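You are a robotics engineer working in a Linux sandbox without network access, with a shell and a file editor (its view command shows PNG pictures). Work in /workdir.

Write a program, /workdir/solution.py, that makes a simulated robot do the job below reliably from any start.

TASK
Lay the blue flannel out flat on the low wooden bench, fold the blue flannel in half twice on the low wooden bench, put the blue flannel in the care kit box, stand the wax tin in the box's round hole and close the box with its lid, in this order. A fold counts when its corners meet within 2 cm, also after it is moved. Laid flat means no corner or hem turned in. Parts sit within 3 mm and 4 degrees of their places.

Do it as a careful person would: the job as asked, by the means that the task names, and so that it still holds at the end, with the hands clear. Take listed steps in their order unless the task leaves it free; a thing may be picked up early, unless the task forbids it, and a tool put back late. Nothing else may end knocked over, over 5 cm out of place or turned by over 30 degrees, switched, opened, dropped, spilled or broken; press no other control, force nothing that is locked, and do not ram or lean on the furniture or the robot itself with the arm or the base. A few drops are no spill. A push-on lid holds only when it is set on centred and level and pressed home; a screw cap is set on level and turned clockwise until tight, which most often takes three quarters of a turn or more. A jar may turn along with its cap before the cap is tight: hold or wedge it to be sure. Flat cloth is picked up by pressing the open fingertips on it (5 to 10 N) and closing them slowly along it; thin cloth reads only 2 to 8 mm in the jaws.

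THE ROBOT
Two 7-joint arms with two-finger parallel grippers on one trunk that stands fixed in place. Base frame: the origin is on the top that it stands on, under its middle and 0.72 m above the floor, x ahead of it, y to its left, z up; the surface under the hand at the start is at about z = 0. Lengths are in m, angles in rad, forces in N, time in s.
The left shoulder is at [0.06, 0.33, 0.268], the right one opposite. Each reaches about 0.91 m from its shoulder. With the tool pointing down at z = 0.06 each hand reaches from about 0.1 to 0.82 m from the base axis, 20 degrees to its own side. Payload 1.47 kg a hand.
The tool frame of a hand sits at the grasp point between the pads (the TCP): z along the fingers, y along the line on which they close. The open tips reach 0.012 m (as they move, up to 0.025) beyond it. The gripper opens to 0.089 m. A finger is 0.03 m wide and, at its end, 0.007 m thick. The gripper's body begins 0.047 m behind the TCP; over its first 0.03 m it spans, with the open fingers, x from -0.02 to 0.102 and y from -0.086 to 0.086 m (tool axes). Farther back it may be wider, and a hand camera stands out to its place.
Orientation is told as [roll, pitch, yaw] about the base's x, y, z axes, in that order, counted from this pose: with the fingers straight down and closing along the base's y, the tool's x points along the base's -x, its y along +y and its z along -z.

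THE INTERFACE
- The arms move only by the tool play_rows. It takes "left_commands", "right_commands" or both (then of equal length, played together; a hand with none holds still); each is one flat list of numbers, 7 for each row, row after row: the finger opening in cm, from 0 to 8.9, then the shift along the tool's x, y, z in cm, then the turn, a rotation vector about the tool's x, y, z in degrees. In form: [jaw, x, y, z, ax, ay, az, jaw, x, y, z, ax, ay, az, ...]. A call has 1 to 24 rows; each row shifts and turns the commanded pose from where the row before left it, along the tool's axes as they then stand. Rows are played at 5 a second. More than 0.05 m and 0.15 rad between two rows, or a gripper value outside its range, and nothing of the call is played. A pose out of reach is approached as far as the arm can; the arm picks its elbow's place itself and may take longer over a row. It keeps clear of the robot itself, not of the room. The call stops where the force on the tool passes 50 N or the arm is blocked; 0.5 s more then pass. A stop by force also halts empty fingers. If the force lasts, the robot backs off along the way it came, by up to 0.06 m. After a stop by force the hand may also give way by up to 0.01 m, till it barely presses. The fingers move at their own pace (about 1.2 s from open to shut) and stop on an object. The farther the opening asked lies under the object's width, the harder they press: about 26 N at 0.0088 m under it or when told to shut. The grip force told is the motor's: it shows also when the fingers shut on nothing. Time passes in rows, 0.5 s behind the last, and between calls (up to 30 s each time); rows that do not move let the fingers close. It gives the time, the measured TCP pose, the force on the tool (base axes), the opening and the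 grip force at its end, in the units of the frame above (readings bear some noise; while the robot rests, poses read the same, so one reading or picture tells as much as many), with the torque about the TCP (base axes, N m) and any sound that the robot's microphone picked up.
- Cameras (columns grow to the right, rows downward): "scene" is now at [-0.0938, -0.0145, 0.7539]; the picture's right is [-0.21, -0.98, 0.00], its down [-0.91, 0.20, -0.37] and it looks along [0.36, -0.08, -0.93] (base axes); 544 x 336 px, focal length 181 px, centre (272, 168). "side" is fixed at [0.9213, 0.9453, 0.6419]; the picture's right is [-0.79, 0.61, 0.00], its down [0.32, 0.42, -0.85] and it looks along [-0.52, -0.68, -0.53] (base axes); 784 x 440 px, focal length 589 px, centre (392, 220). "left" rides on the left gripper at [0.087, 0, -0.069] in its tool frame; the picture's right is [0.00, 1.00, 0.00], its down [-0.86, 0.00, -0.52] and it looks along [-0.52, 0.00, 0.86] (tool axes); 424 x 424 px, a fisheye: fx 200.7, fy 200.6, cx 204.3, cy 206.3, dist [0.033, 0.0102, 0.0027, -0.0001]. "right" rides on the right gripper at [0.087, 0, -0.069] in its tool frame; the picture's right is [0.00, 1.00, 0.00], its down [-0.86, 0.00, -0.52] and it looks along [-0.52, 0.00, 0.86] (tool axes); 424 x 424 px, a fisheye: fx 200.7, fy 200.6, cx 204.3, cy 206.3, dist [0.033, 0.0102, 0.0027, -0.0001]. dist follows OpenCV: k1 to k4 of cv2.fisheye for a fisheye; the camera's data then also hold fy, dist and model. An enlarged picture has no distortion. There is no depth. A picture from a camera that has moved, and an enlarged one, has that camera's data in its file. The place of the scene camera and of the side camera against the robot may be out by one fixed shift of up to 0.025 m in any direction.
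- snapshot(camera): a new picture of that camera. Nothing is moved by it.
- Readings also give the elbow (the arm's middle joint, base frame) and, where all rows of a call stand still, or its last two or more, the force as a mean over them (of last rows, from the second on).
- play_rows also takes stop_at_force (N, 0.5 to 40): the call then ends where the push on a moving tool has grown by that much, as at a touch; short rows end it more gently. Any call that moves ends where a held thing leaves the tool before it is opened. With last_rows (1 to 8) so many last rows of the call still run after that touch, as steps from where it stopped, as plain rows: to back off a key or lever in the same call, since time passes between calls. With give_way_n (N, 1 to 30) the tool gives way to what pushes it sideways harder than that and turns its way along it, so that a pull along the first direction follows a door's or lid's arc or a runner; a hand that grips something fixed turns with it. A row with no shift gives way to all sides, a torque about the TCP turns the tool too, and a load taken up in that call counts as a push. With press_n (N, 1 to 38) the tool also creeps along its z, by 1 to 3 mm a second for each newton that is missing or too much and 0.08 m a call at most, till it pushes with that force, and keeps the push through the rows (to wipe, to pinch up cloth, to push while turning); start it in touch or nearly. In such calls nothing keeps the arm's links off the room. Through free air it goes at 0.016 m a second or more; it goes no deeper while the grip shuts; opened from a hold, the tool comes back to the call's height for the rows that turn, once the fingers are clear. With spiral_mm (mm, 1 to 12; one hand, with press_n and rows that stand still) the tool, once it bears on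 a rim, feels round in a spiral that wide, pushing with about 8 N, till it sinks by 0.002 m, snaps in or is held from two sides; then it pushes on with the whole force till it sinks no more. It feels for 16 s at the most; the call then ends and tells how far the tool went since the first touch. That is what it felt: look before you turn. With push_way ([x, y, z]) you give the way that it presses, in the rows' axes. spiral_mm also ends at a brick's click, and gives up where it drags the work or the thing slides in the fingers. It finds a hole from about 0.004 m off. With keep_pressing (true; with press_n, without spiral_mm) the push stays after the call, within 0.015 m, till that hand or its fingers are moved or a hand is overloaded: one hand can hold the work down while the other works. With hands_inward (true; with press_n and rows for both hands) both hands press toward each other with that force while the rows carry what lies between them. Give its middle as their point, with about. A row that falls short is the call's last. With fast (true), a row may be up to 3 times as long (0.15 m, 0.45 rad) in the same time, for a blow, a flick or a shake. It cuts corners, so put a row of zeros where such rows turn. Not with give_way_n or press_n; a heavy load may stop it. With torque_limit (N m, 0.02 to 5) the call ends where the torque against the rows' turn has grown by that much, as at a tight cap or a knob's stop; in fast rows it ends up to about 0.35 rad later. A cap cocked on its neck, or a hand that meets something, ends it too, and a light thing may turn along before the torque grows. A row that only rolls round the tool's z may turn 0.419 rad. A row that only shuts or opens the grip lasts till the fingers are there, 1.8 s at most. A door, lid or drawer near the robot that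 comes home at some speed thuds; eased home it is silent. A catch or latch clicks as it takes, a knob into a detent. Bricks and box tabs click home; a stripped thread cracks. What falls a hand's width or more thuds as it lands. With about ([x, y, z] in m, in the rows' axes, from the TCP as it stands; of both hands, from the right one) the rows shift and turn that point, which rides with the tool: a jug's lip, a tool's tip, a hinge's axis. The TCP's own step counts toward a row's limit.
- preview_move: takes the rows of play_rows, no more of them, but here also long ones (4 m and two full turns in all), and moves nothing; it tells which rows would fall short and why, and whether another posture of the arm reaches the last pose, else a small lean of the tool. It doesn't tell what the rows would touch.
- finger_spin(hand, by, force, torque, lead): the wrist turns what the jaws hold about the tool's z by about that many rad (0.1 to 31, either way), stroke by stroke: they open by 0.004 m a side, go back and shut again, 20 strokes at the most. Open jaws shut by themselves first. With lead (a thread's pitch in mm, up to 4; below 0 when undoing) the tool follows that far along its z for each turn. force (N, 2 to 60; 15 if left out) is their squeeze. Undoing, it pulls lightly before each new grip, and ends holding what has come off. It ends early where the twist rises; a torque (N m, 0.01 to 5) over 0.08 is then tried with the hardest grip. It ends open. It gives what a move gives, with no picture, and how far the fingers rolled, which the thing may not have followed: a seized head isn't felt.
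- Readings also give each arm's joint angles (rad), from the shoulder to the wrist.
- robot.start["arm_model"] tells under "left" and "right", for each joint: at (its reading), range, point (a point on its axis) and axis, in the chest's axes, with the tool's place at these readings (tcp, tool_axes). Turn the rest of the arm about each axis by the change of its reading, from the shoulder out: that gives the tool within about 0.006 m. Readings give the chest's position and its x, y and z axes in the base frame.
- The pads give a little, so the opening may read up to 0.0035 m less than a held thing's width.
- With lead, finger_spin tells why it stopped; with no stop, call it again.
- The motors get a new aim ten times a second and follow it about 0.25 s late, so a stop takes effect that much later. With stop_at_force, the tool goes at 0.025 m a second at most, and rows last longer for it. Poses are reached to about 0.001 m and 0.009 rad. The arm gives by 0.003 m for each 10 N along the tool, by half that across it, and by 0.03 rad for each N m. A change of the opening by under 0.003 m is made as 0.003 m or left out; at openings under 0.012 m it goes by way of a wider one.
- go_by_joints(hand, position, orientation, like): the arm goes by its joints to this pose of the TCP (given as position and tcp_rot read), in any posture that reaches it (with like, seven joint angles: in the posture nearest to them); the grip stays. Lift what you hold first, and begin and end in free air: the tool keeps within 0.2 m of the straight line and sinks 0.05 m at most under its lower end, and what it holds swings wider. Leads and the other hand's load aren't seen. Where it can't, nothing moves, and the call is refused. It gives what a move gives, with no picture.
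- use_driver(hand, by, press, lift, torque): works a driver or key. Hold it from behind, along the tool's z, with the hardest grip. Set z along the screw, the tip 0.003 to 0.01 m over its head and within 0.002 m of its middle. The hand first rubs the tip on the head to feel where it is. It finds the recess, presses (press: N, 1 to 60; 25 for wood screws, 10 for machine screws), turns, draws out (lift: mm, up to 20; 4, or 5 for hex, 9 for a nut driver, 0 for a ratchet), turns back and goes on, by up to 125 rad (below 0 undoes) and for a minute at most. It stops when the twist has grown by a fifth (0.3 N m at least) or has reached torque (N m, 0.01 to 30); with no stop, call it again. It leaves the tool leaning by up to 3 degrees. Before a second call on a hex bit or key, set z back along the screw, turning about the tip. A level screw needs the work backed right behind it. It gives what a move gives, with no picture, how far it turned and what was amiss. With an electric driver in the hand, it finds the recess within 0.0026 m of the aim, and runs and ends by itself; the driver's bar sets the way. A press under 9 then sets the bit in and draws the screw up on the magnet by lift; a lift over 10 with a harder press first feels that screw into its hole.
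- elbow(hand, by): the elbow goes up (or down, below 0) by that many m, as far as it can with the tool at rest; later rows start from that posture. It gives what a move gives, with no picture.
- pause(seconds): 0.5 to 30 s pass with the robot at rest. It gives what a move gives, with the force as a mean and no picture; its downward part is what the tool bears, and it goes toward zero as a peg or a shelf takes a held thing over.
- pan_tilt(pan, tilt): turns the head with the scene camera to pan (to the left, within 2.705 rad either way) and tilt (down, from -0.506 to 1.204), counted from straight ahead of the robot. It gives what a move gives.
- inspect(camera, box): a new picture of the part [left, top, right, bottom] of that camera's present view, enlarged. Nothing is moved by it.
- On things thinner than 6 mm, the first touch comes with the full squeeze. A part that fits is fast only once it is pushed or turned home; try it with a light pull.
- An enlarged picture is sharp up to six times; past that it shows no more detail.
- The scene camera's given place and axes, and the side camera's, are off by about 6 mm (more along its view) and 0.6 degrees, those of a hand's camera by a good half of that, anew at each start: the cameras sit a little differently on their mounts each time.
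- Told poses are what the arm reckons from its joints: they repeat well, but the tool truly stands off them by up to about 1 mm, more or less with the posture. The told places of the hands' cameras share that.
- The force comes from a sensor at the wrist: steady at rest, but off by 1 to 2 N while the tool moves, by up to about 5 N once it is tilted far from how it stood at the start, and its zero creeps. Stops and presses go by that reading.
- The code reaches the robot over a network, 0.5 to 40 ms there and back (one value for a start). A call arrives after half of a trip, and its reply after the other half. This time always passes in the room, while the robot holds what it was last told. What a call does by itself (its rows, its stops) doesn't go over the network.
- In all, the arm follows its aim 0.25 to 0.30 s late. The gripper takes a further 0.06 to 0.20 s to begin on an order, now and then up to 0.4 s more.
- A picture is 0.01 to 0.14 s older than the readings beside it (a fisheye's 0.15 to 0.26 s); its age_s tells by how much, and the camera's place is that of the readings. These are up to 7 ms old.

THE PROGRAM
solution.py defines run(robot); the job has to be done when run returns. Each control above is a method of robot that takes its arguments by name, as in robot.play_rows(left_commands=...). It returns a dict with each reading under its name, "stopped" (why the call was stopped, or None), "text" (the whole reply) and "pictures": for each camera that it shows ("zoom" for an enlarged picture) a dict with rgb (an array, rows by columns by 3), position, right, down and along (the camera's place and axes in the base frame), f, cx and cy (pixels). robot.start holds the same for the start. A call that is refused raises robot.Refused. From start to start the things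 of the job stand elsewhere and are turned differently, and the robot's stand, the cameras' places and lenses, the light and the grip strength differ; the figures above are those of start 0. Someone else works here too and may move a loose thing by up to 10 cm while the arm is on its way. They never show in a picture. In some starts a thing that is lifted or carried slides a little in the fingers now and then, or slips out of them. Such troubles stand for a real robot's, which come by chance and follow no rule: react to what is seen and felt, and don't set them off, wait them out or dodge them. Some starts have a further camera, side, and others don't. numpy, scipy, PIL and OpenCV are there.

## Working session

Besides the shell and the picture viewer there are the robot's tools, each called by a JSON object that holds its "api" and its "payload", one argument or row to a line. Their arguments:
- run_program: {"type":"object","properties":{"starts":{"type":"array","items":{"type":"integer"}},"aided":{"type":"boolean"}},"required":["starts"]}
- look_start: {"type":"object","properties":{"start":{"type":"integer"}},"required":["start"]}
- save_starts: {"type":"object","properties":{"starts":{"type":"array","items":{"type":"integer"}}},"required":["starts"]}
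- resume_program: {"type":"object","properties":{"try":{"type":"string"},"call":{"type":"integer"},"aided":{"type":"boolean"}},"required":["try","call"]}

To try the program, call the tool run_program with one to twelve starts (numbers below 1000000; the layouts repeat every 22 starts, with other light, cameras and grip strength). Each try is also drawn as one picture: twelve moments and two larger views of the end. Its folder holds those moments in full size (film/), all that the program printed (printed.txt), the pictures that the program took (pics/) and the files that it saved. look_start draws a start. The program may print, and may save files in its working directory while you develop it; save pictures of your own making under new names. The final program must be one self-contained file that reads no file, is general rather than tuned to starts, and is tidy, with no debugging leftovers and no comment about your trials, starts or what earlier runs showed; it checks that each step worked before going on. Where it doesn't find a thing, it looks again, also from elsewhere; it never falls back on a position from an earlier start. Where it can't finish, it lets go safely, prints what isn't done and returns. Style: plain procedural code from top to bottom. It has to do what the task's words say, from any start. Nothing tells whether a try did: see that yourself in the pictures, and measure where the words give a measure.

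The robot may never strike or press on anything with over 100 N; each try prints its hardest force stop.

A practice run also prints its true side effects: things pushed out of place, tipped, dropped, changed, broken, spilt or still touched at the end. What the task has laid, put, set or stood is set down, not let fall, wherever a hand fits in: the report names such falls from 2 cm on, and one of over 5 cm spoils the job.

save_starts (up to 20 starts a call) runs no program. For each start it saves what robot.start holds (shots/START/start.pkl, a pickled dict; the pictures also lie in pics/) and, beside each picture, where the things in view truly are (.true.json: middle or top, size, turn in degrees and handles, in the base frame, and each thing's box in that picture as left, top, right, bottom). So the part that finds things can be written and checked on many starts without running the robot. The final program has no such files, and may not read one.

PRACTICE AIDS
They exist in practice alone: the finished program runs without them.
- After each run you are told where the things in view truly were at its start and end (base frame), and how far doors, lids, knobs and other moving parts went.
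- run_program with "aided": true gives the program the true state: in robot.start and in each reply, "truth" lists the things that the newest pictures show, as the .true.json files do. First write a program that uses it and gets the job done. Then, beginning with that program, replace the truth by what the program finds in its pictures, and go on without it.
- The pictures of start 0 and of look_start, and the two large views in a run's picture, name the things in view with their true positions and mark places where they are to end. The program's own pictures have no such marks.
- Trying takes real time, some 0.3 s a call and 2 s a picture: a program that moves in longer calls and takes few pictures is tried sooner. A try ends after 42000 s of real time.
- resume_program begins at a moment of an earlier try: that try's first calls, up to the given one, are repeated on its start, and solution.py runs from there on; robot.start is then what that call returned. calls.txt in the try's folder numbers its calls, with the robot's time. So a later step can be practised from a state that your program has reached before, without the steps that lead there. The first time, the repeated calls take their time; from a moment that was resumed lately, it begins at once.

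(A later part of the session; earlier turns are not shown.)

```bash
cd /workdir && cat src/find.py src/rigidact.py src/e7.py
```

```text
# ---------------------------------------------------------------- looking for things

SWEEPS = ([(0.69, 0.27), (0.47, 0.05), (0.25, -0.17)], [(0.3, 0.45), (0.55, -0.05), (0.22, 0.02)])
MIDDLE = np.array([0.45, 0.05])


def sweep(k):
    """Pictures of the whole bench, from high up."""
    TAG[0] = "sweep"
    return [look_down(xy, 0.42, -2.4, ahead=0.04) for xy in SWEEPS[k % 2]]


def guess(name, pics, centre, half):
    """A thing's place in these pictures, or None. The lid may lie on the bench, on the box or against it."""
    rough, fit, heights = {"box": (rough_box, fit_box, [RIM]), "lid": (rough_lid, fit_lid, [LID_TOP, LID_SEATED, 0.03]),
                           "tin": (rough_tin, fit_rings, [TIN_TOP, TIN_TOP + 0.01])}[name]
    best, most = None, -1.0
    for z in heights:
        place = rough(pics, centre, half, z)
        if place is not None:
            place, share = fit(pics, place)
            best, most = (place, share) if share > most else (best, most)
        if most > 0.7:
            break
    return best, most


def search(name, pics=None):
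    """The rough place of a thing, wherever on the bench it is."""
    for k in range(4):
        pics = pics or sweep(k)
        if name == "flannel":
            views = [view for view in (cloth_view(pic, pic["position"], 0.45) for pic in pics) if view]
            place = max(views, key=lambda view: view["area"] * (1 + view["whole"]))["centre"] if views else None
        else:
            place = guess(name, pics, MIDDLE, 0.55)[0]
        if place is not None:
            return place
        pics = None
    raise Trouble("the %s is nowhere to be seen" % name)


def locate(name, yaw=None):
    """Measures the box, the lid or the tin from above; returns that picture."""
    for k in range(5):
        TAG[0] = name
        pic = look_down(AT[name], 0.22 if name == "tin" else 0.33, yaw, aside=(0, 0, 0.03, -0.03, 0)[k])
        place, share = guess(name, [pic], AT[name], 0.3)
        if place is None or (k == 2 and share < 0.4):
            AT[name] = search(name)
            continue
        if name == "tin":
            check(name, place, share)
            TAG[0] = "tin zoom"
            place, share = fit_rings([enlarged(pic, np.c_[rectangle(place, 0, (0.11, 0.11)), np.full(4, place[3])])], place)
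        moved, AT[name] = np.linalg.norm(place[:2] - AT[name][:2]), place
        check(name, place, share)
        if moved < 0.03 and share > (0.5 if k < 3 else 0.25):
            return pic
    raise Trouble("could not measure the " + name)


def margin_round(outline, margin):
    out = outline - outline.mean(0)
    return np.c_[outline + margin * out / np.linalg.norm(out, axis=1)[:, None], np.zeros(len(out))]


def see_flannel(height):
    """A view of the whole flannel from above, from an enlarged picture if that shows it whole."""
    for _ in range(5):
        TAG[0] = "flannel"
        z = 0.012 if "box" in AT and point_gaps(AT["flannel"], footprint("box")) < 0 else 0.002
        view = cloth_view(look_down(AT["flannel"], height), AT["flannel"], z=z)
        if view is None:
            AT["flannel"] = search("flannel")
            continue
        AT["flannel"] = (view["outline"].min(0) + view["outline"].max(0)) / 2
        if view["whole"]:
            TAG[0] = "zoom"
            close = cloth_view(enlarged(view["pic"], margin_round(view["outline"], 0.02)), AT["flannel"], z=z)
            return close if close and close["whole"] else view
        height = min(height + 0.06, 0.45)
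    raise Trouble("could not see the whole flannel")


def circle(hand, outline, enlarge=True):
    """Plain and enlarged pictures of what lies within an outline, from up to four sides."""
    centre, radius = cv2.minEnclosingCircle(outline.astype(np.float32))
    centre, height = np.array(centre), np.clip(2 * radius + 0.05, 0.28, 0.4)
    turns = angle_of(centre - SHOULDER[hand]) - 1.0 - 0.95 * np.arange(4)
    plain, close = [], []
    for yaw, ahead, aside, higher in zip(turns, (0.07, 0.04, 0.03, 0.08), (0.06, -0.06, 0.06, -0.06), (0.04, 0, 0, 0.04)):
        p = look_pose(hand, centre, height + higher, yaw, ahead, aside)
        if holds(other(hand)) and route_gap([(hand, p)]) < 0.015:
            continue
        TAG[0] = "survey"
        plain.append(look_from(hand, p))
        TAG[0] = "close"
        if enlarge:
            close.append(enlarged(plain[-1], margin_round(outline, 0.02)))
    if not MOUNT[hand].any():
        calibrate(hand, ROBOT["bench pictures"] + plain, centre)
        ROBOT["bench pictures"] += plain
    return plain, close


def corners_around(hand, outline):
    """The likely corners of the flannel within an outline, and the flannel's own outline."""
    plain, close = ([view for view in (cloth_view(pic, outline.mean(0), 0.32) for pic in pics) if view] for pics in circle(hand, outline))
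    if not plain:
        raise Trouble("the flannel is not where it was")
    corners = likely_corners(close)
    note_corners(corners)
    return corners, max(plain, key=lambda view: view["area"] * (1 + view["whole"]))["outline"]


def find_things(pics):
    for name in ("box", "lid", "tin"):
        AT[name] = search(name, pics)
        check(name, AT[name], 1)


def survey():
    """Finds all four things, and how the left camera sits on its hand."""
    pics = sweep(0)
    learn_bench(pics)
    ROBOT["bench pictures"] = list(pics)
    AT["flannel"] = search("flannel", pics)
    for k in range(3):
        circle("left", rectangle(AT["flannel"] + 0.1 * np.sign(k) * heading(2.5 * k), 0, (0.2, 0.2)), enlarge=False)
        if MOUNT["left"].any():
            return find_things(pics)
    raise Trouble("could not find how the camera sits on the hand")

# ---------------------------------------------------------------- handling the tin and the lid

def grasp(grip, least, most):
    """Comes down on a thing, shuts the left hand on it and checks its width."""
    must(move({"left": changed(grip, z=grip[2] + 0.03)}))
    must(move({"left": grip}, step=0.01, stop_at_force=8))
    must(move({"left": changed(grip, jaw=0)}, rest=2))
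    note_bite(["left"])
    if not least < width("left") < most:
        raise Trouble("the fingers missed")


def carry(name, path, **options):
    """Moves what the left hand holds; should it slip out, it is looked for where the hand then was."""
    stopped = move({"left": path}, **options)
    AT[name][:3] = measured("left")[[0, 1, 3]]
    must(stopped)


def seat(goal):
    """Lowers what the left hand holds to the goal, feeling for the way in if it meets an edge. Returns how far it stays above."""
    must(move({"left": changed(goal, z=goal[2] + 0.014)}, step=0.02, rest=1))
    move({"left": changed(goal, z=goal[2] - 0.004)}, step=0.002, stop_at_force=4)
    STAT.append("touch%.1f" % (1000 * (measured("left")[2] - goal[2])))
    if measured("left")[2] > goal[2] + 0.002:
        play({"left": [measured("left")] * 3}, press_n=8, spiral_mm=5)
        STAT.append("spiral%.1f" % (1000 * (measured("left")[2] - goal[2])))
    return measured("left")[2] - goal[2]


def release():
    p = changed(measured("left"), jaw=width("left") + 0.022)
    must(move({"left": p}, rest=2))
    must(move({"left": leaned("left", changed(p, z=max(p[2] + 0.05, 0.1), toward=(0, 0)))}, step=0.02))


def height_at(xy, about, yaw, press=0, rub=0.0):
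    """Presses on a top with the shut fingertips and tells how high it is. One that is too high is rubbed round, so that it drops in."""
    p = leaned("left", pose(xy, about, yaw, 0))
    travel({"left": changed(p, z=about + 0.06)})
    must(move({"left": changed(p, z=about + 0.016)}, step=0.01, jaw_step=0.02, rest=1))
    move({"left": changed(p, z=about - 0.008)}, step=0.002, stop_at_force=3)
    top = measured("left")[2]
    STAT.append("top%.1f" % (1000 * top))
    if press and (top > about + 0.0015 or not rub):
        turns = np.arange(0, 7.1, np.pi / 4) if rub else np.zeros(4)
        play({"left": [changed(p, xy=xy + by, z=top) for by in [0, 0, *(rub * heading(turns)), 0, 0]]}, press_n=press)
        top = min(top, measured("left")[2] + 0.0003 * press)
        STAT.append("pressed%.1f" % (1000 * top))
    must(move({"left": changed(p, z=about + 0.06, jaw=0.02)}, step=0.02))
    return top


def tin_turn(end_yaw):
    """The hand's yaw at the tin: with the camera away from the mast and the fingers clear of the box."""
    tin, box = AT["tin"][:2], footprint("box")
    if point_gaps(tin, box) < 0:
        return end_yaw
    wanted = end_yaw + wrap(angle_of(-tin) - end_yaw) * (point_gaps(tin, box) > 0.1)
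    yaws = within_turn("left", tin, wanted + np.radians(np.arange(-90, 91, 10)))
    return yaws[(np.minimum(shapes_gap(rectangle(tin, yaws, (0.03, 0.125)), box), 0.012) - 0.001 * np.abs(yaws - wanted)).argmax()]


def place_tin():
    """Tells whether the tin stands in the hole; if not, carries it there, low over the bench."""
    end_yaw = best_turn("left", pose(AT["box"], 0.1, AT["box"][2] + np.pi / 2, 0), 2 * np.pi)[3]
    locate("box", end_yaw)
    hole, outward = placed(AT["box"], HOLE), left_of(heading(AT["box"][2]))
    end_yaw += wrap(angle_of(outward) - end_yaw)
    locate("tin", tin_turn(end_yaw))
    tin, top, yaw = AT["tin"][:2].copy(), TIN_TOP, tin_turn(end_yaw)
    gap = point_gaps(tin, footprint("box"))
    boxed = gap < 0
    if boxed:
        top = height_at(tin, TIN_TOP + FLOOR, end_yaw, 4 * (np.linalg.norm(tin - hole[:2]) < 0.008), 0.005)
        STAT.append("tin off%.1f" % (1000 * np.linalg.norm(tin - hole[:2])))
        if top < TIN_TOP + FLOOR + 0.0015 and np.linalg.norm(tin - hole[:2]) < 0.012:
            return True
    grip = pose(tin, top - 0.014 - 0.005 * (not boxed), yaw, 0.078)
    must(move({"left": changed(grip, z=0.08)}))
    grasp(grip, 0.046, 0.056)
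    ready = pose(hole[:2] + 0.087 * outward, 0.03, end_yaw, 0)
    if boxed:
        path = [changed(grip, z=0.07, jaw=0), changed(ready, z=0.07)]
    else:
        clear = tin + unit(tin - AT["box"][:2]) * 1.5 * max(0.07 - gap, 0)
        along = heading(AT["box"][2]) * np.clip((clear - ready[:2]) @ heading(AT["box"][2]), -0.19, 0.19)
        path = [changed(grip, z=0.03, jaw=0), changed(grip, xy=clear, z=0.03, jaw=0), changed(ready, xy=ready[:2] + along)]
    carry("tin", path + [ready], step=0.03, rest=1)
    TAG[0] = "tin held"
    pic, hand = picture("left"), measured("left")
    held, plain = fit_rings([pic], np.r_[hand[:2], 0, hand[2] + top - grip[2]], lifts=np.arange(-0.008, 0.005, 0.002))
    hole, plainer = fit_rings([pic], np.r_[hole[:2], 0, INSERT], (HOLE_RADIUS,))
    foot = held[3] - TIN_TOP - hand[2]
    STAT.append("held x%.1f z%.1f s%.2f/%.2f" % ((held[:2] - hand[:2]) @ outward * 1000, foot * 1000, plain, plainer))
    if min(plain, plainer) < 0.5 or np.linalg.norm(held[:2] - hand[:2]) > 0.0055:
        raise Trouble("the tin has slid in the fingers")
    goal = leaned("left", pose(hole[:2] + hand[:2] - held[:2], FLOOR - foot, hand[3], 0))
    carry("tin", [changed(p, z=RIM + 0.005 - foot) for p in (ready, goal)], step=0.035)
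    seat(goal)
    release()
    return False


def lid_turns():
    """The hand's yaws at the lid and at the box, with the lid's short side along the hand's x."""
    options = []
    for k, m in product(range(-4, 3), range(-4, 3)):
        path = [pose(AT["lid"], 0.1, AT["lid"][2] + k * np.pi, 0), pose(AT["box"], 0.1, AT["box"][2] + m * np.pi, 0)]
        options.append((10 * min(wrist_room("left", path), 0.9) - abs(path[1][3] - path[0][3]), path[0][3], path[1][3]))
    return max(options)[1:]


def see_lid():
    """Measures the lid from two places, with its height and its tilt. Returns the hand's yaw at the lid."""
    pic = locate("lid", lid_turns()[0])
    TAG[0] = "lid close"
    yaw = lid_turns()[0]
    near = look_from("left", leaned("left", pose(AT["lid"], AT["lid"][3] + 0.11, yaw, OPEN)))
    lid, share = fit_lid([pic, near], AT["lid"], np.eye(6))
    check("lid", lid, share)
    if share < 0.5:
        raise Trouble("the lid is not where it was")
    AT["lid"] = lid
    return lid_turns()[0]


def place_lid():
    """Tells whether the lid sits on the box; if not, sets it on, or else down in front of the box for a new start."""
    if point_gaps(AT["lid"][:2], footprint("box")) > 0.05:
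        locate("box", lid_turns()[1])
    yaw, lid = see_lid(), AT["lid"].copy()
    end_yaw, on_bench = lid_turns()[1], lid[3] < LID_TOP + 0.005
    STAT.append("lid z%.1f t%.1f" % (1000 * lid[3], np.degrees(np.hypot(*lid[4:]))))
    if abs(lid[3] - LID_SEATED) < 0.008 and np.hypot(*lid[4:]) < 0.05:
        spot = lid[:2] + 0.04 * unit(SHOULDER["left"] - lid[:2])
        if height_at(spot, LID_SEATED, angle_of(lid[:2] - spot) - np.pi / 2, 12) < LID_SEATED + 0.0018:
            return True
    grip = leaned("left", pose(placed(lid, [0, 0, 0.005]), max(lid[3], LID_TOP) + 0.005 if not on_bench else LID_TOP + 0.005, yaw, 0.06))
    must(move({"left": changed(grip, z=grip[2] + 0.06)}))
    grasp(grip, 0.012, 0.028)
    toward = heading(AT["box"][2]) * np.sign(heading(AT["box"][2]) @ AT["box"][:2])
    ready = pose(AT["box"][:2] - 0.27 * toward, 0.035, end_yaw, 0)
    goal = leaned("left", pose(AT["box"], LID_SEATED + 0.005, end_yaw, 0))
    if on_bench:
        carry("lid", [changed(grip, z=0.035, jaw=0), ready], step=0.025, turn=0.08, rest=1)
        TAG[0] = "lid held"
        pic, hand = picture("left"), measured("left")
        held, share = fit_lid([pic], np.r_[hand[:2], hand[3], hand[2] - 0.005, 0, 0], np.vstack([np.r_[heading(hand[3]), 0, 0, 0, 0], np.eye(6)[2:5]]),
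                              (0.007, 0.002))
        check("lid", held, share)
        off = held[:2] - hand[:2]
        STAT.append("held x%.1f z%.1f a%.1f s%.2f" % (off @ heading(hand[3]) * 1000, (held[3] - hand[2] + 0.005) * 1000, np.degrees(held[2] - hand[3]), share))
        if share < 0.75 or held[3] < hand[2] - 0.009 or np.linalg.norm(off) > 0.005:
            raise Trouble("the lid has slid in the fingers")
        goal = changed(goal, xy=goal[:2] - off, yaw=end_yaw - held[2] + hand[3])
        carry("lid", [changed(ready, z=0.09), changed(goal, z=0.09)], step=0.03)
        if seat(goal) < 0.0035:
            AT["lid"] = np.r_[AT["box"][:3], LID_SEATED, 0, 0]
            release()
            return False
    carry("lid", [changed(measured("left"), z=0.095), changed(ready, z=0.095), ready], step=0.025)
    AT["lid"][3:] = LID_TOP, 0, 0
    free_hands()
    return False


def persist(step, what):
    """Repeats a step till it finds its work done."""
    for _ in range(V["tries"]):
        try:
            if step():
                return
        except Trouble as trouble:
            note_trouble(trouble)
            free_hands()
    raise Trouble(what)

ORDER = XORDER

def run(robot):
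    ROBOT.update(robot.start, robot=robot)
    k = int(np.argmin(np.linalg.norm(np.array(ORDER) - robot.start["left_position"], axis=1)))
    V.update({"limit": 440, "go on": 0, "tries": 6, "bias1": 0.0, "tip": 0.55, "bias2": 0.0, "thick": 0.0019, "tease": 0.07, "lead": 12, "strokes": 1,
              "draw": 0.007, "bite": (0.03, 0.021, 0.04)[k % 3]})
    V.update(XVAR)
    log(k, V); print("k", k)
    failed = False
    for part in (survey, pack_flannel, lambda: persist(place_tin, "tin"), lambda: failed or persist(place_lid, "lid")):
        try:
            part()
        except Trouble as e:
            note_trouble(e); free_hands(); failed = True; V["tries"] = 2
            if part is pack_flannel and not V.get("go on"): break
        except Exception:
            log(traceback.format_exc()); STAT.append(traceback.format_exc()[-150:])
            free_hands(); break
        STAT.append("@%.0f\n" % ROBOT["clock"])
        if ROBOT["clock"] > V["limit"] + 20: break
    travel({})
    log("STAT", *STAT)
    print("real", round(time.time() - T0))
```

```bash
cd /workdir && ./st.sh 040 230; diff src_040/clothact.py src/clothact.py | head -120
```

```text
== start2
 29s s- a0.28 [ 89 100] o0.28 z64: (l2* r3) tease l2(24,24):70 tease r3(60,44):59 share0.85 
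 66s s- a0.32 [ 90 103] o0.32 z57: (l2* r3) tease l2(28,16):70 
 93s s- a0.39 [103 133 181 228] o0.39 z50: (l2* r3) (26,60)z0.2 l2.4 (40,34)z0.0 r2.8 span281 
 160s s- a0.94 D14/14 [273 285 291 293] o0.93 z21: hem0 300 lx:44/rx:23 
 181s s0 a1.00 D17/18 [287 289 292 297] o0.98 z7: diag 13 in45 pull10.2 
 201s s0 a1.00 D-4/-4 [289 294 295 297] o0.99 z7: way-50 turn-7 tip0.35 l2.8/r2.8 sym-129,-130,125,132 l2.8/r2.8 
 241s s1 a0.52 [3 5] o0.51 z11: hem l way11 turn-30 tip0.55 
   in10 p7 l3.5/r3.5 sym129,-133,-133,129 l3.5/r3.5 
 282s s2 a0.27 [11] o0.26 z13: l10.9 l10.5 l10.9 
 307s s2 a0.26 [19] o0.28 z33: @309
 l52.2 !! stopped in row 11 (left hand): the held thing left the tool;  l52.2 !! stopped in row 11 (left hand): the held thing left the tool;  l5.3 !! the fingers missed l51.4 held x-0.0 z-15.0 s1.07/0.95 touch-1.1 top36.7 tin off
== start3
 33s s- a0.30 [ 97 108] o0.29 z58: (l2* r3) tease l2(60,30):70 tease r3(60,18):70 share0.62 
 67s s- a0.36 [116 120 136 214] o0.34 z51: (l2* rx)drag212 tease l2(24,46):70 
 94s s- a0.39 [106 121 177 189] o0.37 z47: (l2* r3) (24,60)z-0.1 l2.9 (48,52)z0.4 r2.9 span286 
 169s s- a0.97 D18/12 [272 278 287 295] o0.95 z16: hem0 310 lx:42/rx:38 
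 189s s0 a1.01 D13/13 [287 289 293 294] o0.98 z7: diag 13 in45 pull8.7 
 209s s0 a1.03 D-1/-0 [292 294 295 296] o1.00 z6: way130 turn-7 tip0.35 l3.2/r2.9 sym-131,-130,128,130 l2.9/r2.9 
 252s s1 a0.53 [2 3] o0.51 z10: hem r way-6 turn-45 tip0.55 
   in10 p7 l5.3/r5.3 sym130,-132,-133,130 l4.8/r4.8 
 286s s2 a0.28 [31] o0.27 z15: l7.2 l4.3 l4.3 
 313s s2 a0.27 [12] o0.26 z20: @315
 l51.2 held x13.1 z-13.0 s1.23/1.17 !! the tin has slid in the fingers l51.2 held x0.4 z-13.0 s1.03/1.20 touch9.3 spiral1.0 top36.4 tin off2.3 @380
 lid z12.4 t0.3 l24.0 held x0.4 z1.2 a-0.2 s0.96 touch0.6 lid z49.9 t0.4 top47.3 pressed47.3 @429
== start6
 30s s- a0.35 [ 89 111] o0.35 z52: (l2* rx)drag180 tease l2(60,30):70 
 57s s- a0.33 [ 89 110] o0.33 z52: (l2* rx)drag135 tease l2(28,50):70 
 84s s- a0.36 [102 103] o0.37 z47: (l2* rx)drag123 (36,60)z-0.3 l6.5 (lx* r3) (40,60)z0.1 r2.7 span276 
 166s s- a0.88 [239 284 286 288] o0.87 z25: hem0 295 lx:78/rx:11 
 187s s- a0.94 D35/33 [271 283 290 293] o0.93 z20: (lx r0*)drag31 (60,60)z0.1 r2.7 (l1 rx*) (60,60)z0.3 l3.2 span262 
 272s s- a0.99 D23/19 [277 287 290 292] o0.98 z14: hem0 279 lx:32/rx:32 
 292s s0 a1.01 D12/11 [290 292 293 295] o1.00 z7: diag 13 in45 pull8.1 
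 310s s0 a1.00 D-4/-2 [290 291 293 294] o1.00 z7: way-49 turn-15 tip0.35 l4.5/r3.2 sym-117,-128,129,141 l2.5/r2.7 
 352s s- a0.54 [15 34] o0.54 z15: (lx* rx) (60,60)z1.3 l4.0 (60,60)z1.0 r4.7 span281 LIMIT
== start9
 28s s- a0.30 [ 95 109] o0.30 z62: (l2* rx)drag169 tease l2(38,32):70 
 56s s- a0.35 [106 108] o0.36 z47: (l2* r3) (60,58)z0.9 l2.9 (60,60)z-0.3 r2.9 span270 
 129s s- a0.98 D22/19 [277 286 290 293] o0.97 z11: hem0 297 lx:31/rx:21 
 150s s- a0.99 D21/19 [286 287 294 297] o0.99 z7: hem1 288 lx:32/r0:32 
 171s s0 a1.01 D9/7 [291 294 294 297] o1.00 z7: diag 13 in45 pull6.6 
 190s s0 a1.01 D-5/-5 [293 294 295 297] o1.00 z8: way137 turn-7 tip0.35 l2.3/r2.3 sym-130,-132,128,130 l2.3/r2.3 
 225s s1 a0.52 [4 5] o0.51 z11: hem r way-5 turn-53 tip0.55 
   in10 p7 l3.5/r2.9 sym131,-131,-131,131 
   in10 p11 l3.5/r2.9 sym127,-132,-132,128 
   in15 p14 l4.1/r3.2 sym126,-133,-133,127 l4.1/r2.9 
 306s s- a0.30 [67] o0.30 z28: shake l2.9 
 343s s- a0.37 [35 58] o0.38 z33: (lx* rx) tease lx(36,36):70 tease rx(32,60):70 share0.40 
 376s s- a0.38 [37 53] o0.39 z24: (lx* rx) (52,32)z2.8 tease lx(52,32):70 LIMIT
== start10
 28s s- a0.32 [ 96 108] o0.32 z53: (lx r0*)drag5 tease lx(28,24):70 tease r0(40,16):70 share1.00 refused 
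 67s s- a0.45 [143 161 206 216] o0.45 z44: (l2* r3) (60,60)z-0.2 l2.7 (60,60)z-0.2 r2.7 span276 
 140s s- a0.98 D20/14 [282 285 285 294] o0.97 z17: hem0 304 lx:28/rx:19 
 162s s- a0.99 D17/16 [282 289 294 295] o0.99 z9: hem1 282 lx:27/rx:36 
 184s s0 a1.00 D8/6 [293 293 293 295] o1.00 z7: diag 13 in45 pull6.4 
 203s s0 a1.01 D-0/-1 [292 294 294 296] o1.00 z7: way-63 turn-22 tip0.35 l2.7/r2.7 sym-132,-133,126,129 l2.7/r2.7 
 246s s1 a0.52 [2 5] o0.52 z10: hem l way4 turn-22 tip0.55 
   in3 p11 l6.0/r3.2 sym131,-132,-135,128 l4.8/r3.2 
 289s s2 a0.27 [13] o0.27 z15: l7.6 l4.4 l4.4 
 315s s2 a0.26 [10] o0.27 z21: @318
 l51.6 !! stopped in row 22 (left hand): the held thing left the tool;  l50.4 held x0.4 z-13.0 s0.98/0.96 touch-0.1 top36.3 tin off1.2 @394
 lid z11.0 t1.2 l24.0 held x1.7 z0.3 a-0.4 s1.00 touch0.2 lid z48.9 t0.4 top46.9 pressed46.9 @441
== start13
 28s s- a0.29 [ 97 117] o0.28 z55: (l2* r3) tease l2(60,24):70 
 55s s- a0.35 [101 117] o0.36 z46: (l2* r3) (60,60)z0.2 l2.3 (60,60)z0.1 r2.3 span281 
 121s s- a0.98 D24/15 [276 281 289 292] o0.96 z15: hem0 303 lx:41/rx:41 
 141s s0 a1.00 D17/16 [288 288 293 295] o0.99 z7: diag 13 in45 pull9.7 
 160s s0 a1.02 D0/-1 [290 294 294 296] o1.00 z7: way127 turn-7 tip0.35 l3.2/r2.9 sym-131,-132,109,128 l3.2/r2.9 
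 201s s- a0.53 [ 8 17] o0.52 z16: (l1* r0) tease l1(16,60):67 
 227s s- a0.52 [ 8 18] o0.51 z18: (lx r0*)drag64 (60,60)z1.2 r2.3 (l1 rx*) (16,60)z1.2 l4.4 span262 
 304s s- a0.51 [12 14] o0.49 z16: shake l6.8 
 334s s- a0.35 [30 68] o0.35 z34: (l2* rx)drag35 tease rx(60,48):70 
 370s s- a0.35 [29 80] o0.36 z35: (l2* rx)drag22 (60,60)z1.2 l2.3 (60,60)z1.3 r3.6 span291 LIMIT
== start15
 31s s- a0.29 [ 81 108] o0.29 z58: (l2* rx)drag212 tease l2(60,20):70 
 59s s- a0.34 [ 93 107] o0.35 z45: (l2* rx)drag202 tease l2(60,16):70 
 86s s- a0.39 [111 123 179 203] o0.40 z38: (l2* rx)drag222 (60,54)z0.4 l2.8 (lx* r0) (60,22)z2.3 tease r0(60,22):70 (lx* r3) (60,60)z-0.1 r2.1 span252 
 205s s- a0.98 D18/11 [273 289 290 295] o0.96 z15: hem0 279 lx:29/r3:23 
 227s s- a1.00 D33/21 [283 285 289 292] o0.99 z12: hem1 289 l1:13/r0:1 
 248s s- a1.01 D25/16 [281 284 295 297] o0.99 z12: hem2 291 l2:31/r3:12 
 269s s0 a1.00 D19/11 [288 293 295 296] o0.99 z15: diag 13 in45 pull8.0 
 290s s0 a1.00 D6/-3 [287 293 293 296] o0.99 z16: way-68 turn-22 tip0.35 l2.3/r2.8 sym-132,-131,130,126 l2.3/r2.8 
 330s s1 a0.52 [ 5 18] o0.52 z17: hem l way7 turn-15 tip0.55 
   in3 p11 l2.8/r3.2 sym129,-134,-132,118 
   in10 p11 l4.8/r3.9 sym130,-133,-133,120 l4.8/r3.9 
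 391s s2 a0.27 [23] o0.27 z21: l6.9 l4.8 l4.8 
 420s s2 a0.25 [27] o0.26 z32: @423
== start16
 34s s- a0.25 [ 89 118] o0.25 z54: (l2* r3)drag43 tease l2(26,56):70 
 62s s- a0.33 [ 90 116] o0.33 z45: (l2* r3) (48,60)z-0.1 l2.7 (60,56)z-0.3 r2.7 span281 
 129s s- a0.96 D23/14 [273 282 283 289] o0.96 z16: hem0 298 lx:25/rx:42 
 150s s0 a0.99 D28/17 [285 286 286 289] o0.98 z11: diag 13 in45 pull9.8 
 170s s- a1.00 D9/-1 [284 287 289 291] o0.98 z11: hem1 289 l2:0/rx:32 
 192s s- a1.00 D3/-9 [282 286 295 296] o0.99 z11: hem2 297 l1:27/r0:22 
 215s s- a1.00 D7/-5 [283 287 294 297] o1.00 z11: hem0 292 lx:15/rx:29 
 238s s- a1.01 D6/-3 [287 287 294 295] o0.99 z11: hem1 294 l2:2/rx:29 
 262s s- a1.01 D3/-7 [284 286 294 298] o0.99 z11: hem2 299 lx:26/r0:12 
 284s s- a1.00 D7/-5 [284 285 291 296] o0.99 z11: (l1* r0) (60,60)z0.6 l2.1 (60,60)z0.1 r2.7 span286 
 358s s- a0.98 D34/15 [267 269 269 285] o0.98 z15: hem0 293 lx:46/rx:46 
 378s s- a1.00 D31/7 [278 279 284 287] o1.00 z11: (lx* r0) (20,60)z0.9 l2.7 (60,60)z0.6 r2.7 span262 LIMIT
== start17
 30s s- a0.31 [ 89 103] o0.30 z50: (l2* r3) tease l2(60,22):70 tease r3(60,16):62 share0.83 
 64s s- a0.38 [130 135 169 223] o0.38 z57: (l2* rx)drag159 tease l2(60,22):70 
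 90s s- a0.48 [116 150 222 237] o0.48 z54: (l2* r3) (60,60)z0.2 l2.3 (60,60)z0.0 r2.6 span291 
 158s s- a0.97 D12/14 [274 285 289 295] o0.95 z15: hem0 304 lx:44/rx:31 
 178s s0 a1.00 D11/12 [287 288 292 295] o0.98 z8: diag 13 in45 pull8.5 refused 
 202s s0 a1.02 D-0/2 [290 293 294 296] o1.00 z7: diag 13 in45 pull5.0 
 221s s0 a1.01 D-4/-3 [288 293 294 295] o0.99 z7: way-154 turn68 tip0.35 l2.6/r2.6 sym-128,-131,127,132 l2.6/r2.6 
 266s s1 a0.53 [4 6] o0.52 z11: hem l way109 turn-8 tip0.55 
   in10 p11 l3.3/r5.0 sym-130,128,129,-134 l2.6/r4.3 
 310s s- a0.33 [98] o0.31 z41: shake l6.9 
 348s s- a0.17 [83] o0.17 z47: !! no corner can be taken 
 385s s- a0.17 [83] o0.17 z47: !! no corner can be taken 
 420s s- a0.17 [83] o0.17 z47: shake l3.6 LIMIT
== start18
 31s s- a0.30 [ 83 107] o0.30 z64: (l2* r3) tease l2(60,30):70 tease r3(60,42):70 share0.66 refused 
 66s s- a0.36 [ 97 112] o0.36 z54: (l2* r3) (48,50)z-0.5 l2.5 (60,52)z0.5 r2.5 span291 
 126s s- a0.96 D13/19 [273 284 287 296] o0.95 z16: hem0 301 lx:41/rx:41 
 147s s0 a1.00 D16/18 [284 290 295 296] o0.98 z8: diag 13 in45 pull10.3 
 170s s0 a1.01 D-4/-2 [291 292 296 296] o1.00 z7: way126 turn-8 tip0.35 l2.8/r2.8 sym-131,-132,126,131 l2.8/r2.8 
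 212s s1 a0.52 [1 5] o0.51 z11: hem r way6 turn-30 tip0.55 
   in10 p11 l3.7/r3.7 sym124,-133,-133,127 l3.7/r3.7 
 247s s2 a0.27 [18] o0.27 z13: l7.7 l4.0 l4.0 
 273s s2 a0.26 [13] o0.26 z18: @275
 l0.0 !! the fingers missed l49.9 !! stopped in row 6 (left hand): the held thing left the tool;  l50.8 held x2.5 z-15.0 s1.10/1.08 touch6.9 spiral-4.5 top36.0 tin off1.0 @406
 lid z10.5 t0.3 l23.9 held x1.3 z1.5 a0.2 s0.94 touch0.1 lid z48.4 t0.4 top47.0 pressed47.0 @452
== start19
 31s s- a0.29 [ 79 113] o0.30 z62: (l2* r3) (60,60)z-0.2 l4.4 (60,60)z0.1 r2.7 span281 
 106s s- a0.98 D19/17 [277 284 289 293] o0.96 z13: hem0 302 lx:42/rx:42 
 128s s0 a1.00 D16/14 [287 288 292 296] o0.99 z7: diag 13 in45 pull8.9 
 149s s0 a1.01 D1/-1 [289 294 295 296] o0.99 z8: way-59 turn-15 tip0.35 l2.7/r2.7 sym-131,-129,126,130 l2.7/r2.7 
 188s s1 a0.53 [2 4] o0.51 z11: hem l way9 turn-22 tip0.55 
   in10 p11 l4.0/r4.0 sym131,-131,-131,129 l3.6/r3.6 
 229s s2 a0.27 [13] o0.27 z15: l7.6 l4.4 l4.0 
 253s s2 a0.26 [9] o0.26 z21: @255
 l51.7 !! stopped in row 23 (left hand): the held thing left the tool;  l50.4 held x0.7 z-13.0 s0.99/0.99 !! stopped in row 6 (left hand): the held thing left the tool;  !! could not measure the tin l51.7 !! stopped in row 16 (lef
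== start21
 30s s- a0.28 [ 68 113] o0.28 z51: (l2* r3) (56,54)z-0.2 l2.4 (58,52)z-0.4 r2.9 span281 
 100s s- a0.97 D19/20 [277 280 284 294] o0.96 z17: hem0 304 lx:42/rx:42 
 122s s0 a0.99 D12/16 [285 289 292 295] o0.99 z12: diag 13 in45 pull9.6 
 141s s0 a1.00 D-9/-4 [286 291 293 294] o0.98 z11: way128 turn-8 tip0.35 l2.9/r2.9 sym-128,-131,124,132 l2.9/r2.9 
 183s s1 a0.51 [2 7] o0.51 z12: hem r way0 turn-38 tip0.55 
   in10 p11 l4.0/r2.9 sym125,-132,-132,129 
   in15 p14 l4.0/r3.2 sym123,-135,-136,125 l4.0/r2.9 
 238s s2 a0.27 [17] o0.26 z20: l5.6 l4.8 l4.8 
 263s s2 a0.26 [15] o0.26 z26: @265
 l50.8 !! stopped in row 11 (left hand): the held thing left the tool;  l7.6 !! the fingers missed l51.6 !! stopped in row 5 (left hand): the held thing left the tool;  l50.8 !! stopped in row 7 (left hand): the held thing left th
 @416
91,93c91,93
<     """The corner with a grip across a hem, the outer finger just off the cloth and the inner one clear of folds. After a
<     miss it is the other hem, after more the bite is wider."""
<     side, wider = corner["side"], 0.01 * min(misses // 2, 2)
---
>     """The corner with a grip across a hem, the outer finger on the hem and the inner one clear of folds. After a miss it is
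>     the other hem, after more the bite is wider."""
>     side, opening = corner["side"], V["bite"] + 0.011 * min(misses // 2, 2)
96c96
<     return dict(corner, grip=pose(corner["point"] + 0.009 * hem + (0.015 + wider / 2) * left_of(hem) * (1 - 2 * side), 0.007, angle_of(hem), 0.04 + wider))
---
>     return dict(corner, grip=pose(corner["point"] + 0.009 * hem + (0.005 + opening / 2) * left_of(hem) * (1 - 2 * side), 0.007, angle_of(hem), opening))
445c445
<     if not all(0.0015 < width(hand) < 0.008 for hand in HANDS):
---
>     if not all(0.0015 < width(hand) < 0.006 and measured(hand)[2] < 0.0032 for hand in HANDS):
454c454
<     for deeper, press in V["bites"]:
---
>     for deeper, press, least in ((0.007, 11, 0.0034), (0.012, 14, 0.0034), (0.007, 14, 0.003), (0, 14, 0.003)):
459c459
<         if 0.00305 < width(hem_hand) < 0.0075 and width(other(hem_hand)) > 0.0018:
---
>         if least < width(hem_hand) < 0.0075 and width(other(hem_hand)) > 0.0018:
476c476,477
<     fold(grips, take_single, 0.0015, 0.35, V["bias1"], lambda middle, way: before_second(middle, way) + V["under"] * np.maximum(way @ AT.get("hem", np.zeros(2)), 0) ** 8, [])
---
>     fold(grips, take_single, 0.0015, 0.35, V["bias1"],
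>          lambda middle, way, turn: before_second(middle, way) - 0.06 * (spun(way, -turn) @ AT.get("hem", np.zeros(2)) > 0.5), [])
497c498
<     fold(grips, lambda grips: take_double(grips, hem_hand), 0.0034, V["tip"], V["bias2"], before_box, AT["creases"][:1])
---
>     fold(grips, lambda grips: take_double(grips, hem_hand), 0.0034, V["tip"], V["bias2"], lambda middle, way, turn: before_box(middle, way), AT["creases"][:1])
```

```bash
cd /workdir; cat src/rigid.py
```

```text
# ---------------------------------------------------------------- seeing the box, the lid and the tin
# A place is [x, y, yaw, z, tilt about its x, tilt about its y]. The box's own y points to the end with the round hole.

BOX = np.array([0.212, 0.282])   # the lid has the same outline
RIM, WALL, INSERT, FLOOR = 0.044, 0.006, 0.015, 0.005
HOLE = np.array([0.0, 0.1, INSERT - RIM])
LID_TOP, LID_SEATED = 0.010, 0.048
TIN_RADIUS, TIN_TOP, HOLE_RADIUS = 0.026, 0.032, 0.027
TIN_RINGS = (0.0205, TIN_RADIUS)
MAST_RADIUS = 0.07               # of the foot of the mast that carries the robot's head
YELLOW, BLUISH = np.array([-1.0, 2.0, -1.0]), np.array([-1.0, 0.0, 1.0])
MAPLE = YELLOW + [0, 0.25, 0]
BENCH = np.zeros(3)              # the logarithm of the bench's colour


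def learn_bench(pics):
    colours = []
    for pic in pics:
        image, valid, _ = top_view(pic, pic["position"], 0.25, 0.0, 0.005)
        colours.append(np.log(image[valid] + 3))
    colours = np.vstack(colours)
    level = colours.mean(1, keepdims=True)
    BENCH[:] = np.median(colours - level, 0) + np.median(level)


def mosaic(pics, centre, half, z, cell):
    """The colours of a plane against the bench's, each cell from the picture that sees it most steeply."""
    best, colour = 0.0, 0.0
    for pic in pics:
        image, valid, points = top_view(pic, centre, half, z, cell)
        valid &= segment_gap(pic["position"][:2], points[..., :2], np.zeros(2), np.zeros(2)) > MAST_RADIUS
        steep = valid / np.linalg.norm(points - pic["position"], axis=-1)
        colour = np.where((steep > best)[..., None], np.log(cv2.GaussianBlur(image, (0, 0), 0.7) + 3) - BENCH, colour)
        best = np.maximum(best, steep)
    return colour.astype(np.float32), points


def ramp(value, low, high):
    return np.clip((value - low) / (high - low), 0, 1).astype(np.float32)


def mean_over(grid, patch):
    return cv2.filter2D(grid.astype(np.float32), -1, (patch / patch.sum()).astype(np.float32), borderType=cv2.BORDER_CONSTANT)


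def patch_axes(half, cell, yaw):
    steps = np.arange(-round(half / cell), round(half / cell) + 1) * cell
    xy = np.stack(np.meshgrid(steps, steps, indexing="ij"), -1)
    return xy @ heading(yaw), xy @ left_of(heading(yaw))


def stands_out(value, u, v, out, band):
    """By how much the value inside an outline passes the one outside it, on nearly all sides. out: the distance from the outline."""
    sector = np.floor(np.arctan2(v, u) / (np.pi / 4)) % 8
    steps = np.sort([mean_over(value, (sector == k) & (out > -band) & (out < 0)) - mean_over(value, (sector == k) & (out > 0) & (out < band))
                     for k in range(8)], 0)
    return np.maximum(np.minimum(steps[:7].mean(0), 2 * steps[2]), 0)


def best_of(scores, points, yaws, z, least):
    k, i, j = np.unravel_index(np.argmax(scores), np.shape(scores))
    log("rough", points[i, j], scores[k][i, j])
    return np.r_[points[i, j, :2], yaws[k], z, 0, 0] if scores[k][i, j] > least else None


def rough_lid(pics, centre, half, z):
    """A maple rectangle with a brass knob in its middle."""
    colour, points = mosaic(pics, centre, half, z, 0.005)
    brass = ramp(colour @ YELLOW, 0.35, 0.6) * ramp(colour[..., 0], -0.9, -0.5)
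    knob = cv2.dilate(cv2.blur(brass, (2, 2)), np.ones((11, 11)))
    yaws, scores = np.radians(np.arange(0, 180, 5)), []
    for yaw in yaws:
        u, v = patch_axes(0.21, 0.005, yaw)
        out = np.maximum(np.abs(u) - BOX[0] / 2, np.abs(v) - BOX[1] / 2)
        scores.append(stands_out(np.clip(colour @ MAPLE, -0.3, 0.5), u, v, out, 0.02) * (0.3 + 0.7 * knob))
    return best_of(scores, points, yaws, z, 0.08)


def lining(colour):
    """How far a colour is the green of the felt or the blue of the flannel."""
    return ramp(colour[..., 1] - colour[..., 0], 0.17, 0.27)


def rough_box(pics, centre, half, z):
    """A square of green felt, or of flannel, with a strip of maple along one side."""
    colour, points = mosaic(pics, centre, half, z / 3, 0.005)
    felt = lining(colour)
    wood = ramp(colour @ MAPLE, 0.0, 0.2) * (1 - felt)
    yaws, scores = np.radians(np.arange(0, 360, 5)), []
    for yaw in yaws:
        u, v = patch_axes(0.21, 0.005, yaw)
        out = np.maximum(np.abs(u), np.abs(v + 0.035)) - 0.1
        square = mean_over(felt, out < 0) - mean_over(felt, (out > 0) & (out < 0.025))
        scores.append(np.maximum(square, 0) * np.sqrt(mean_over(wood, (np.abs(u) < 0.1) & (np.abs(v - 0.1) < 0.035)).clip(0, 1)))
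    return best_of(scores, points, yaws, z, 0.3)


def ringed(colour, cell, radii):
    """For each cell, how well the edges around it run along circles of these radii, on all sides."""
    u, v = patch_axes(0.032, cell, 0)
    angle, ring = np.arctan2(v, u), sum(np.exp(-((np.hypot(u, v) - radius) / (2 * cell)) ** 2) for radius in radii)
    slope = cv2.Sobel(colour, -1, 0, 1) + 1j * cv2.Sobel(colour, -1, 1, 0)
    twice = (slope**2).sum(2) / ((np.abs(slope) ** 2).sum(2) + 0.12)
    quarters = [ring * (np.floor(angle / (np.pi / 2)) % 4 == k) for k in range(4)]
    scores = [sum(cv2.filter2D(part, -1, quarter * wave / quarter.sum()) for part, wave in ((twice.real, np.cos(2 * angle)), (twice.imag, np.sin(2 * angle))))
              for quarter in quarters]
    return np.sort(scores, 0)[:3].mean(0)


def rough_tin(pics, centre, half, z):
    """A ringed disc of bare metal, which is less brown than the wood around it."""
    colour, points = mosaic(pics, centre, half, z, 0.002)
    u, v = patch_axes(0.04, 0.002, 0)
    metal = stands_out(np.clip(colour @ BLUISH, -0.4, 0.4), u, v, np.hypot(u, v) - TIN_RADIUS, 0.01)
    return best_of([ringed(colour, 0.002, TIN_RINGS) * ramp(metal, 0.02, 0.1)], points, [0], z, 0.33)


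def fit_rings(pics, place, radii=TIN_RINGS, lifts=(0.0,)):
    """The middle of the tin's top or of the hole, within 2 cm of a place, and how plainly it shows."""
    best = place, 0.0
    for lift in lifts:
        image, _, points = top_view(min(pics, key=lambda pic: np.linalg.norm(pic["position"][:2] - place[:2])), place, 0.052, place[3] + lift, 0.0005)
        score = ringed(np.log(cv2.GaussianBlur(image, (0, 0), 1.0) + 3), 0.0005, radii)[64:-64, 64:-64]
        x, y, z = points[64:-64, 64:-64].reshape(-1, 3)[score.argmax()]
        best = max(best, (np.array([x, y, 0, z, 0, 0]), score.max() / 0.6), key=lambda found: found[1])
    return best


def placed(place, local):
    """Points given in a thing's own axes, in the base frame."""
    turn = Rot.from_euler("z", place[2]) * Rot.from_rotvec([place[4], place[5], 0])
    return np.asarray(local, float) @ turn.as_matrix().T + place[[0, 1, 3]]


def rectangle_edges(size):
    """Points along the sides of a rectangle, and their outward normals."""
    points, normals = [], []
    for normal in ([1, 0], [0, 1], [-1, 0], [0, -1]):
        way = left_of(np.array(normal))
        reach = np.abs(way) @ size / 2 - 0.012
        for along in np.linspace(-reach, reach, 22):
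            points.append([*(normal * size / 2 + along * way), 0])
            normals.append([*normal, 0])
    return np.array(points), np.array(normals, float)


def find_steps(pic, points, normals, reach, tint):
    """For each point, the pixel nearby along its normal where the tint falls most sharply."""
    along = np.arange(-reach - 0.004, reach + 0.004, 0.0004)
    across = np.cross(normals, [0, 0, 1])[:, None, None] * np.linspace(-0.002, 0.002, 3)[:, None]
    uv = project(pic, points[:, None, None] + normals[:, None, None] * along[:, None, None] + across)
    colours = np.stack([map_coordinates(pic["rgb"][..., c].astype(float), [uv[..., 1], uv[..., 0]], order=1).mean(2) for c in range(3)], -1)
    step = -gaussian_filter1d(np.log(colours + 3) @ tint, min(1.5 + 300 * reach, 4.0), axis=1, order=1)
    top = step[:, 10:-10].argmax(1) + 10
    offsets = [along[k] + 0.0004 * np.clip(peak_offset(*row[k - 1:k + 2]), -1, 1) for row, k in zip(step, top)]
    seen = clear_view(pic, uv[:, [10, -10], 1]).all(1)
    return project(pic, points + normals * np.array(offsets)[:, None]), seen, step.max(1) > 0.003


def fit_edges(pics, place, edges, tint, free, reaches):
    """Moves a place till the thing's edges lie where the pictures show them. edges gives their points and normals, in the
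    thing's axes, for a camera's eye in those axes; the rows of free are the changes allowed. Returns the place and the share of the edges in view that agree."""
    place = np.array(place, float)
    for reach in reaches:
        local, normals, eyes, ways, in_view = [], [], [], [], 0
        for pic in pics:
            origin, eye = placed(place, [0, 0, 0]), frame(pic)[0]
            axes = placed(place, np.eye(3)) - origin
            points, outward = edges(axes @ (eye - origin))
            pixels, seen, clear = find_steps(pic, placed(place, points), outward @ axes, reach, tint)
            use, in_view = seen & clear, in_view + seen.sum()
            local, normals = local + list(points[use]), normals + list(outward[use])
            eyes, ways = eyes + [eye] * use.sum(), ways + list(rays(pic, pixels[use])[1])
        if len(local) < 10:
            return place, 0.0

        def misfit(change):
            trial = place + change @ free
            axes = placed(trial, np.eye(3)) - placed(trial, [0, 0, 0])
            gap, way = (np.array(eyes) - placed(trial, local)) @ axes.T, np.array(ways) @ axes.T
            return ((gap - way * gap[:, 2:] / way[:, 2:]) * normals).sum(1) * 1000

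        change = np.zeros(len(free))
        for scale in (400 * reach, 150 * reach + 0.3):
            change = least_squares(misfit, change, loss="cauchy", f_scale=scale, x_scale=0.01).x
        off = misfit(change)
        place += change @ free
    log("fit", place, len(off), in_view, "bias", np.median(off).round(2), "scatter", np.median(np.abs(off)).round(2))
    return place, (np.abs(off) < 2).sum() / in_view


def hollow(edges, eye, depth):
    """The edges of a hollow where its floor meets the walls that the eye sees, and along the top of the others."""
    points, normals = edges
    points[:, 2] -= depth * (((eye - points) * normals).sum(1) < 0)
    return points, normals


def box_edges(eye):
    """The dark walls against the floor inside and against the bench outside, with the normals pointing into the walls."""
    inner, outer = rectangle_edges(BOX - 2 * WALL), rectangle_edges(BOX)
    inner = hollow(inner, eye, RIM - np.where(inner[0][:, 1] > 0.068, INSERT, FLOOR))
    outer = hollow((outer[0], -outer[1]), eye, RIM)
    return np.vstack([inner[0], outer[0]]), np.vstack([inner[1], outer[1]])


def fit_box(pics, place):
    return fit_edges(pics, place, box_edges, YELLOW, np.eye(6)[:3], (0.016, 0.007, 0.003))


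def fit_lid(pics, place, free=np.eye(6)[:3], reaches=(0.016, 0.007, 0.002)):
    return fit_edges(pics, place, lambda eye: rectangle_edges(BOX), MAPLE, free, reaches)
```

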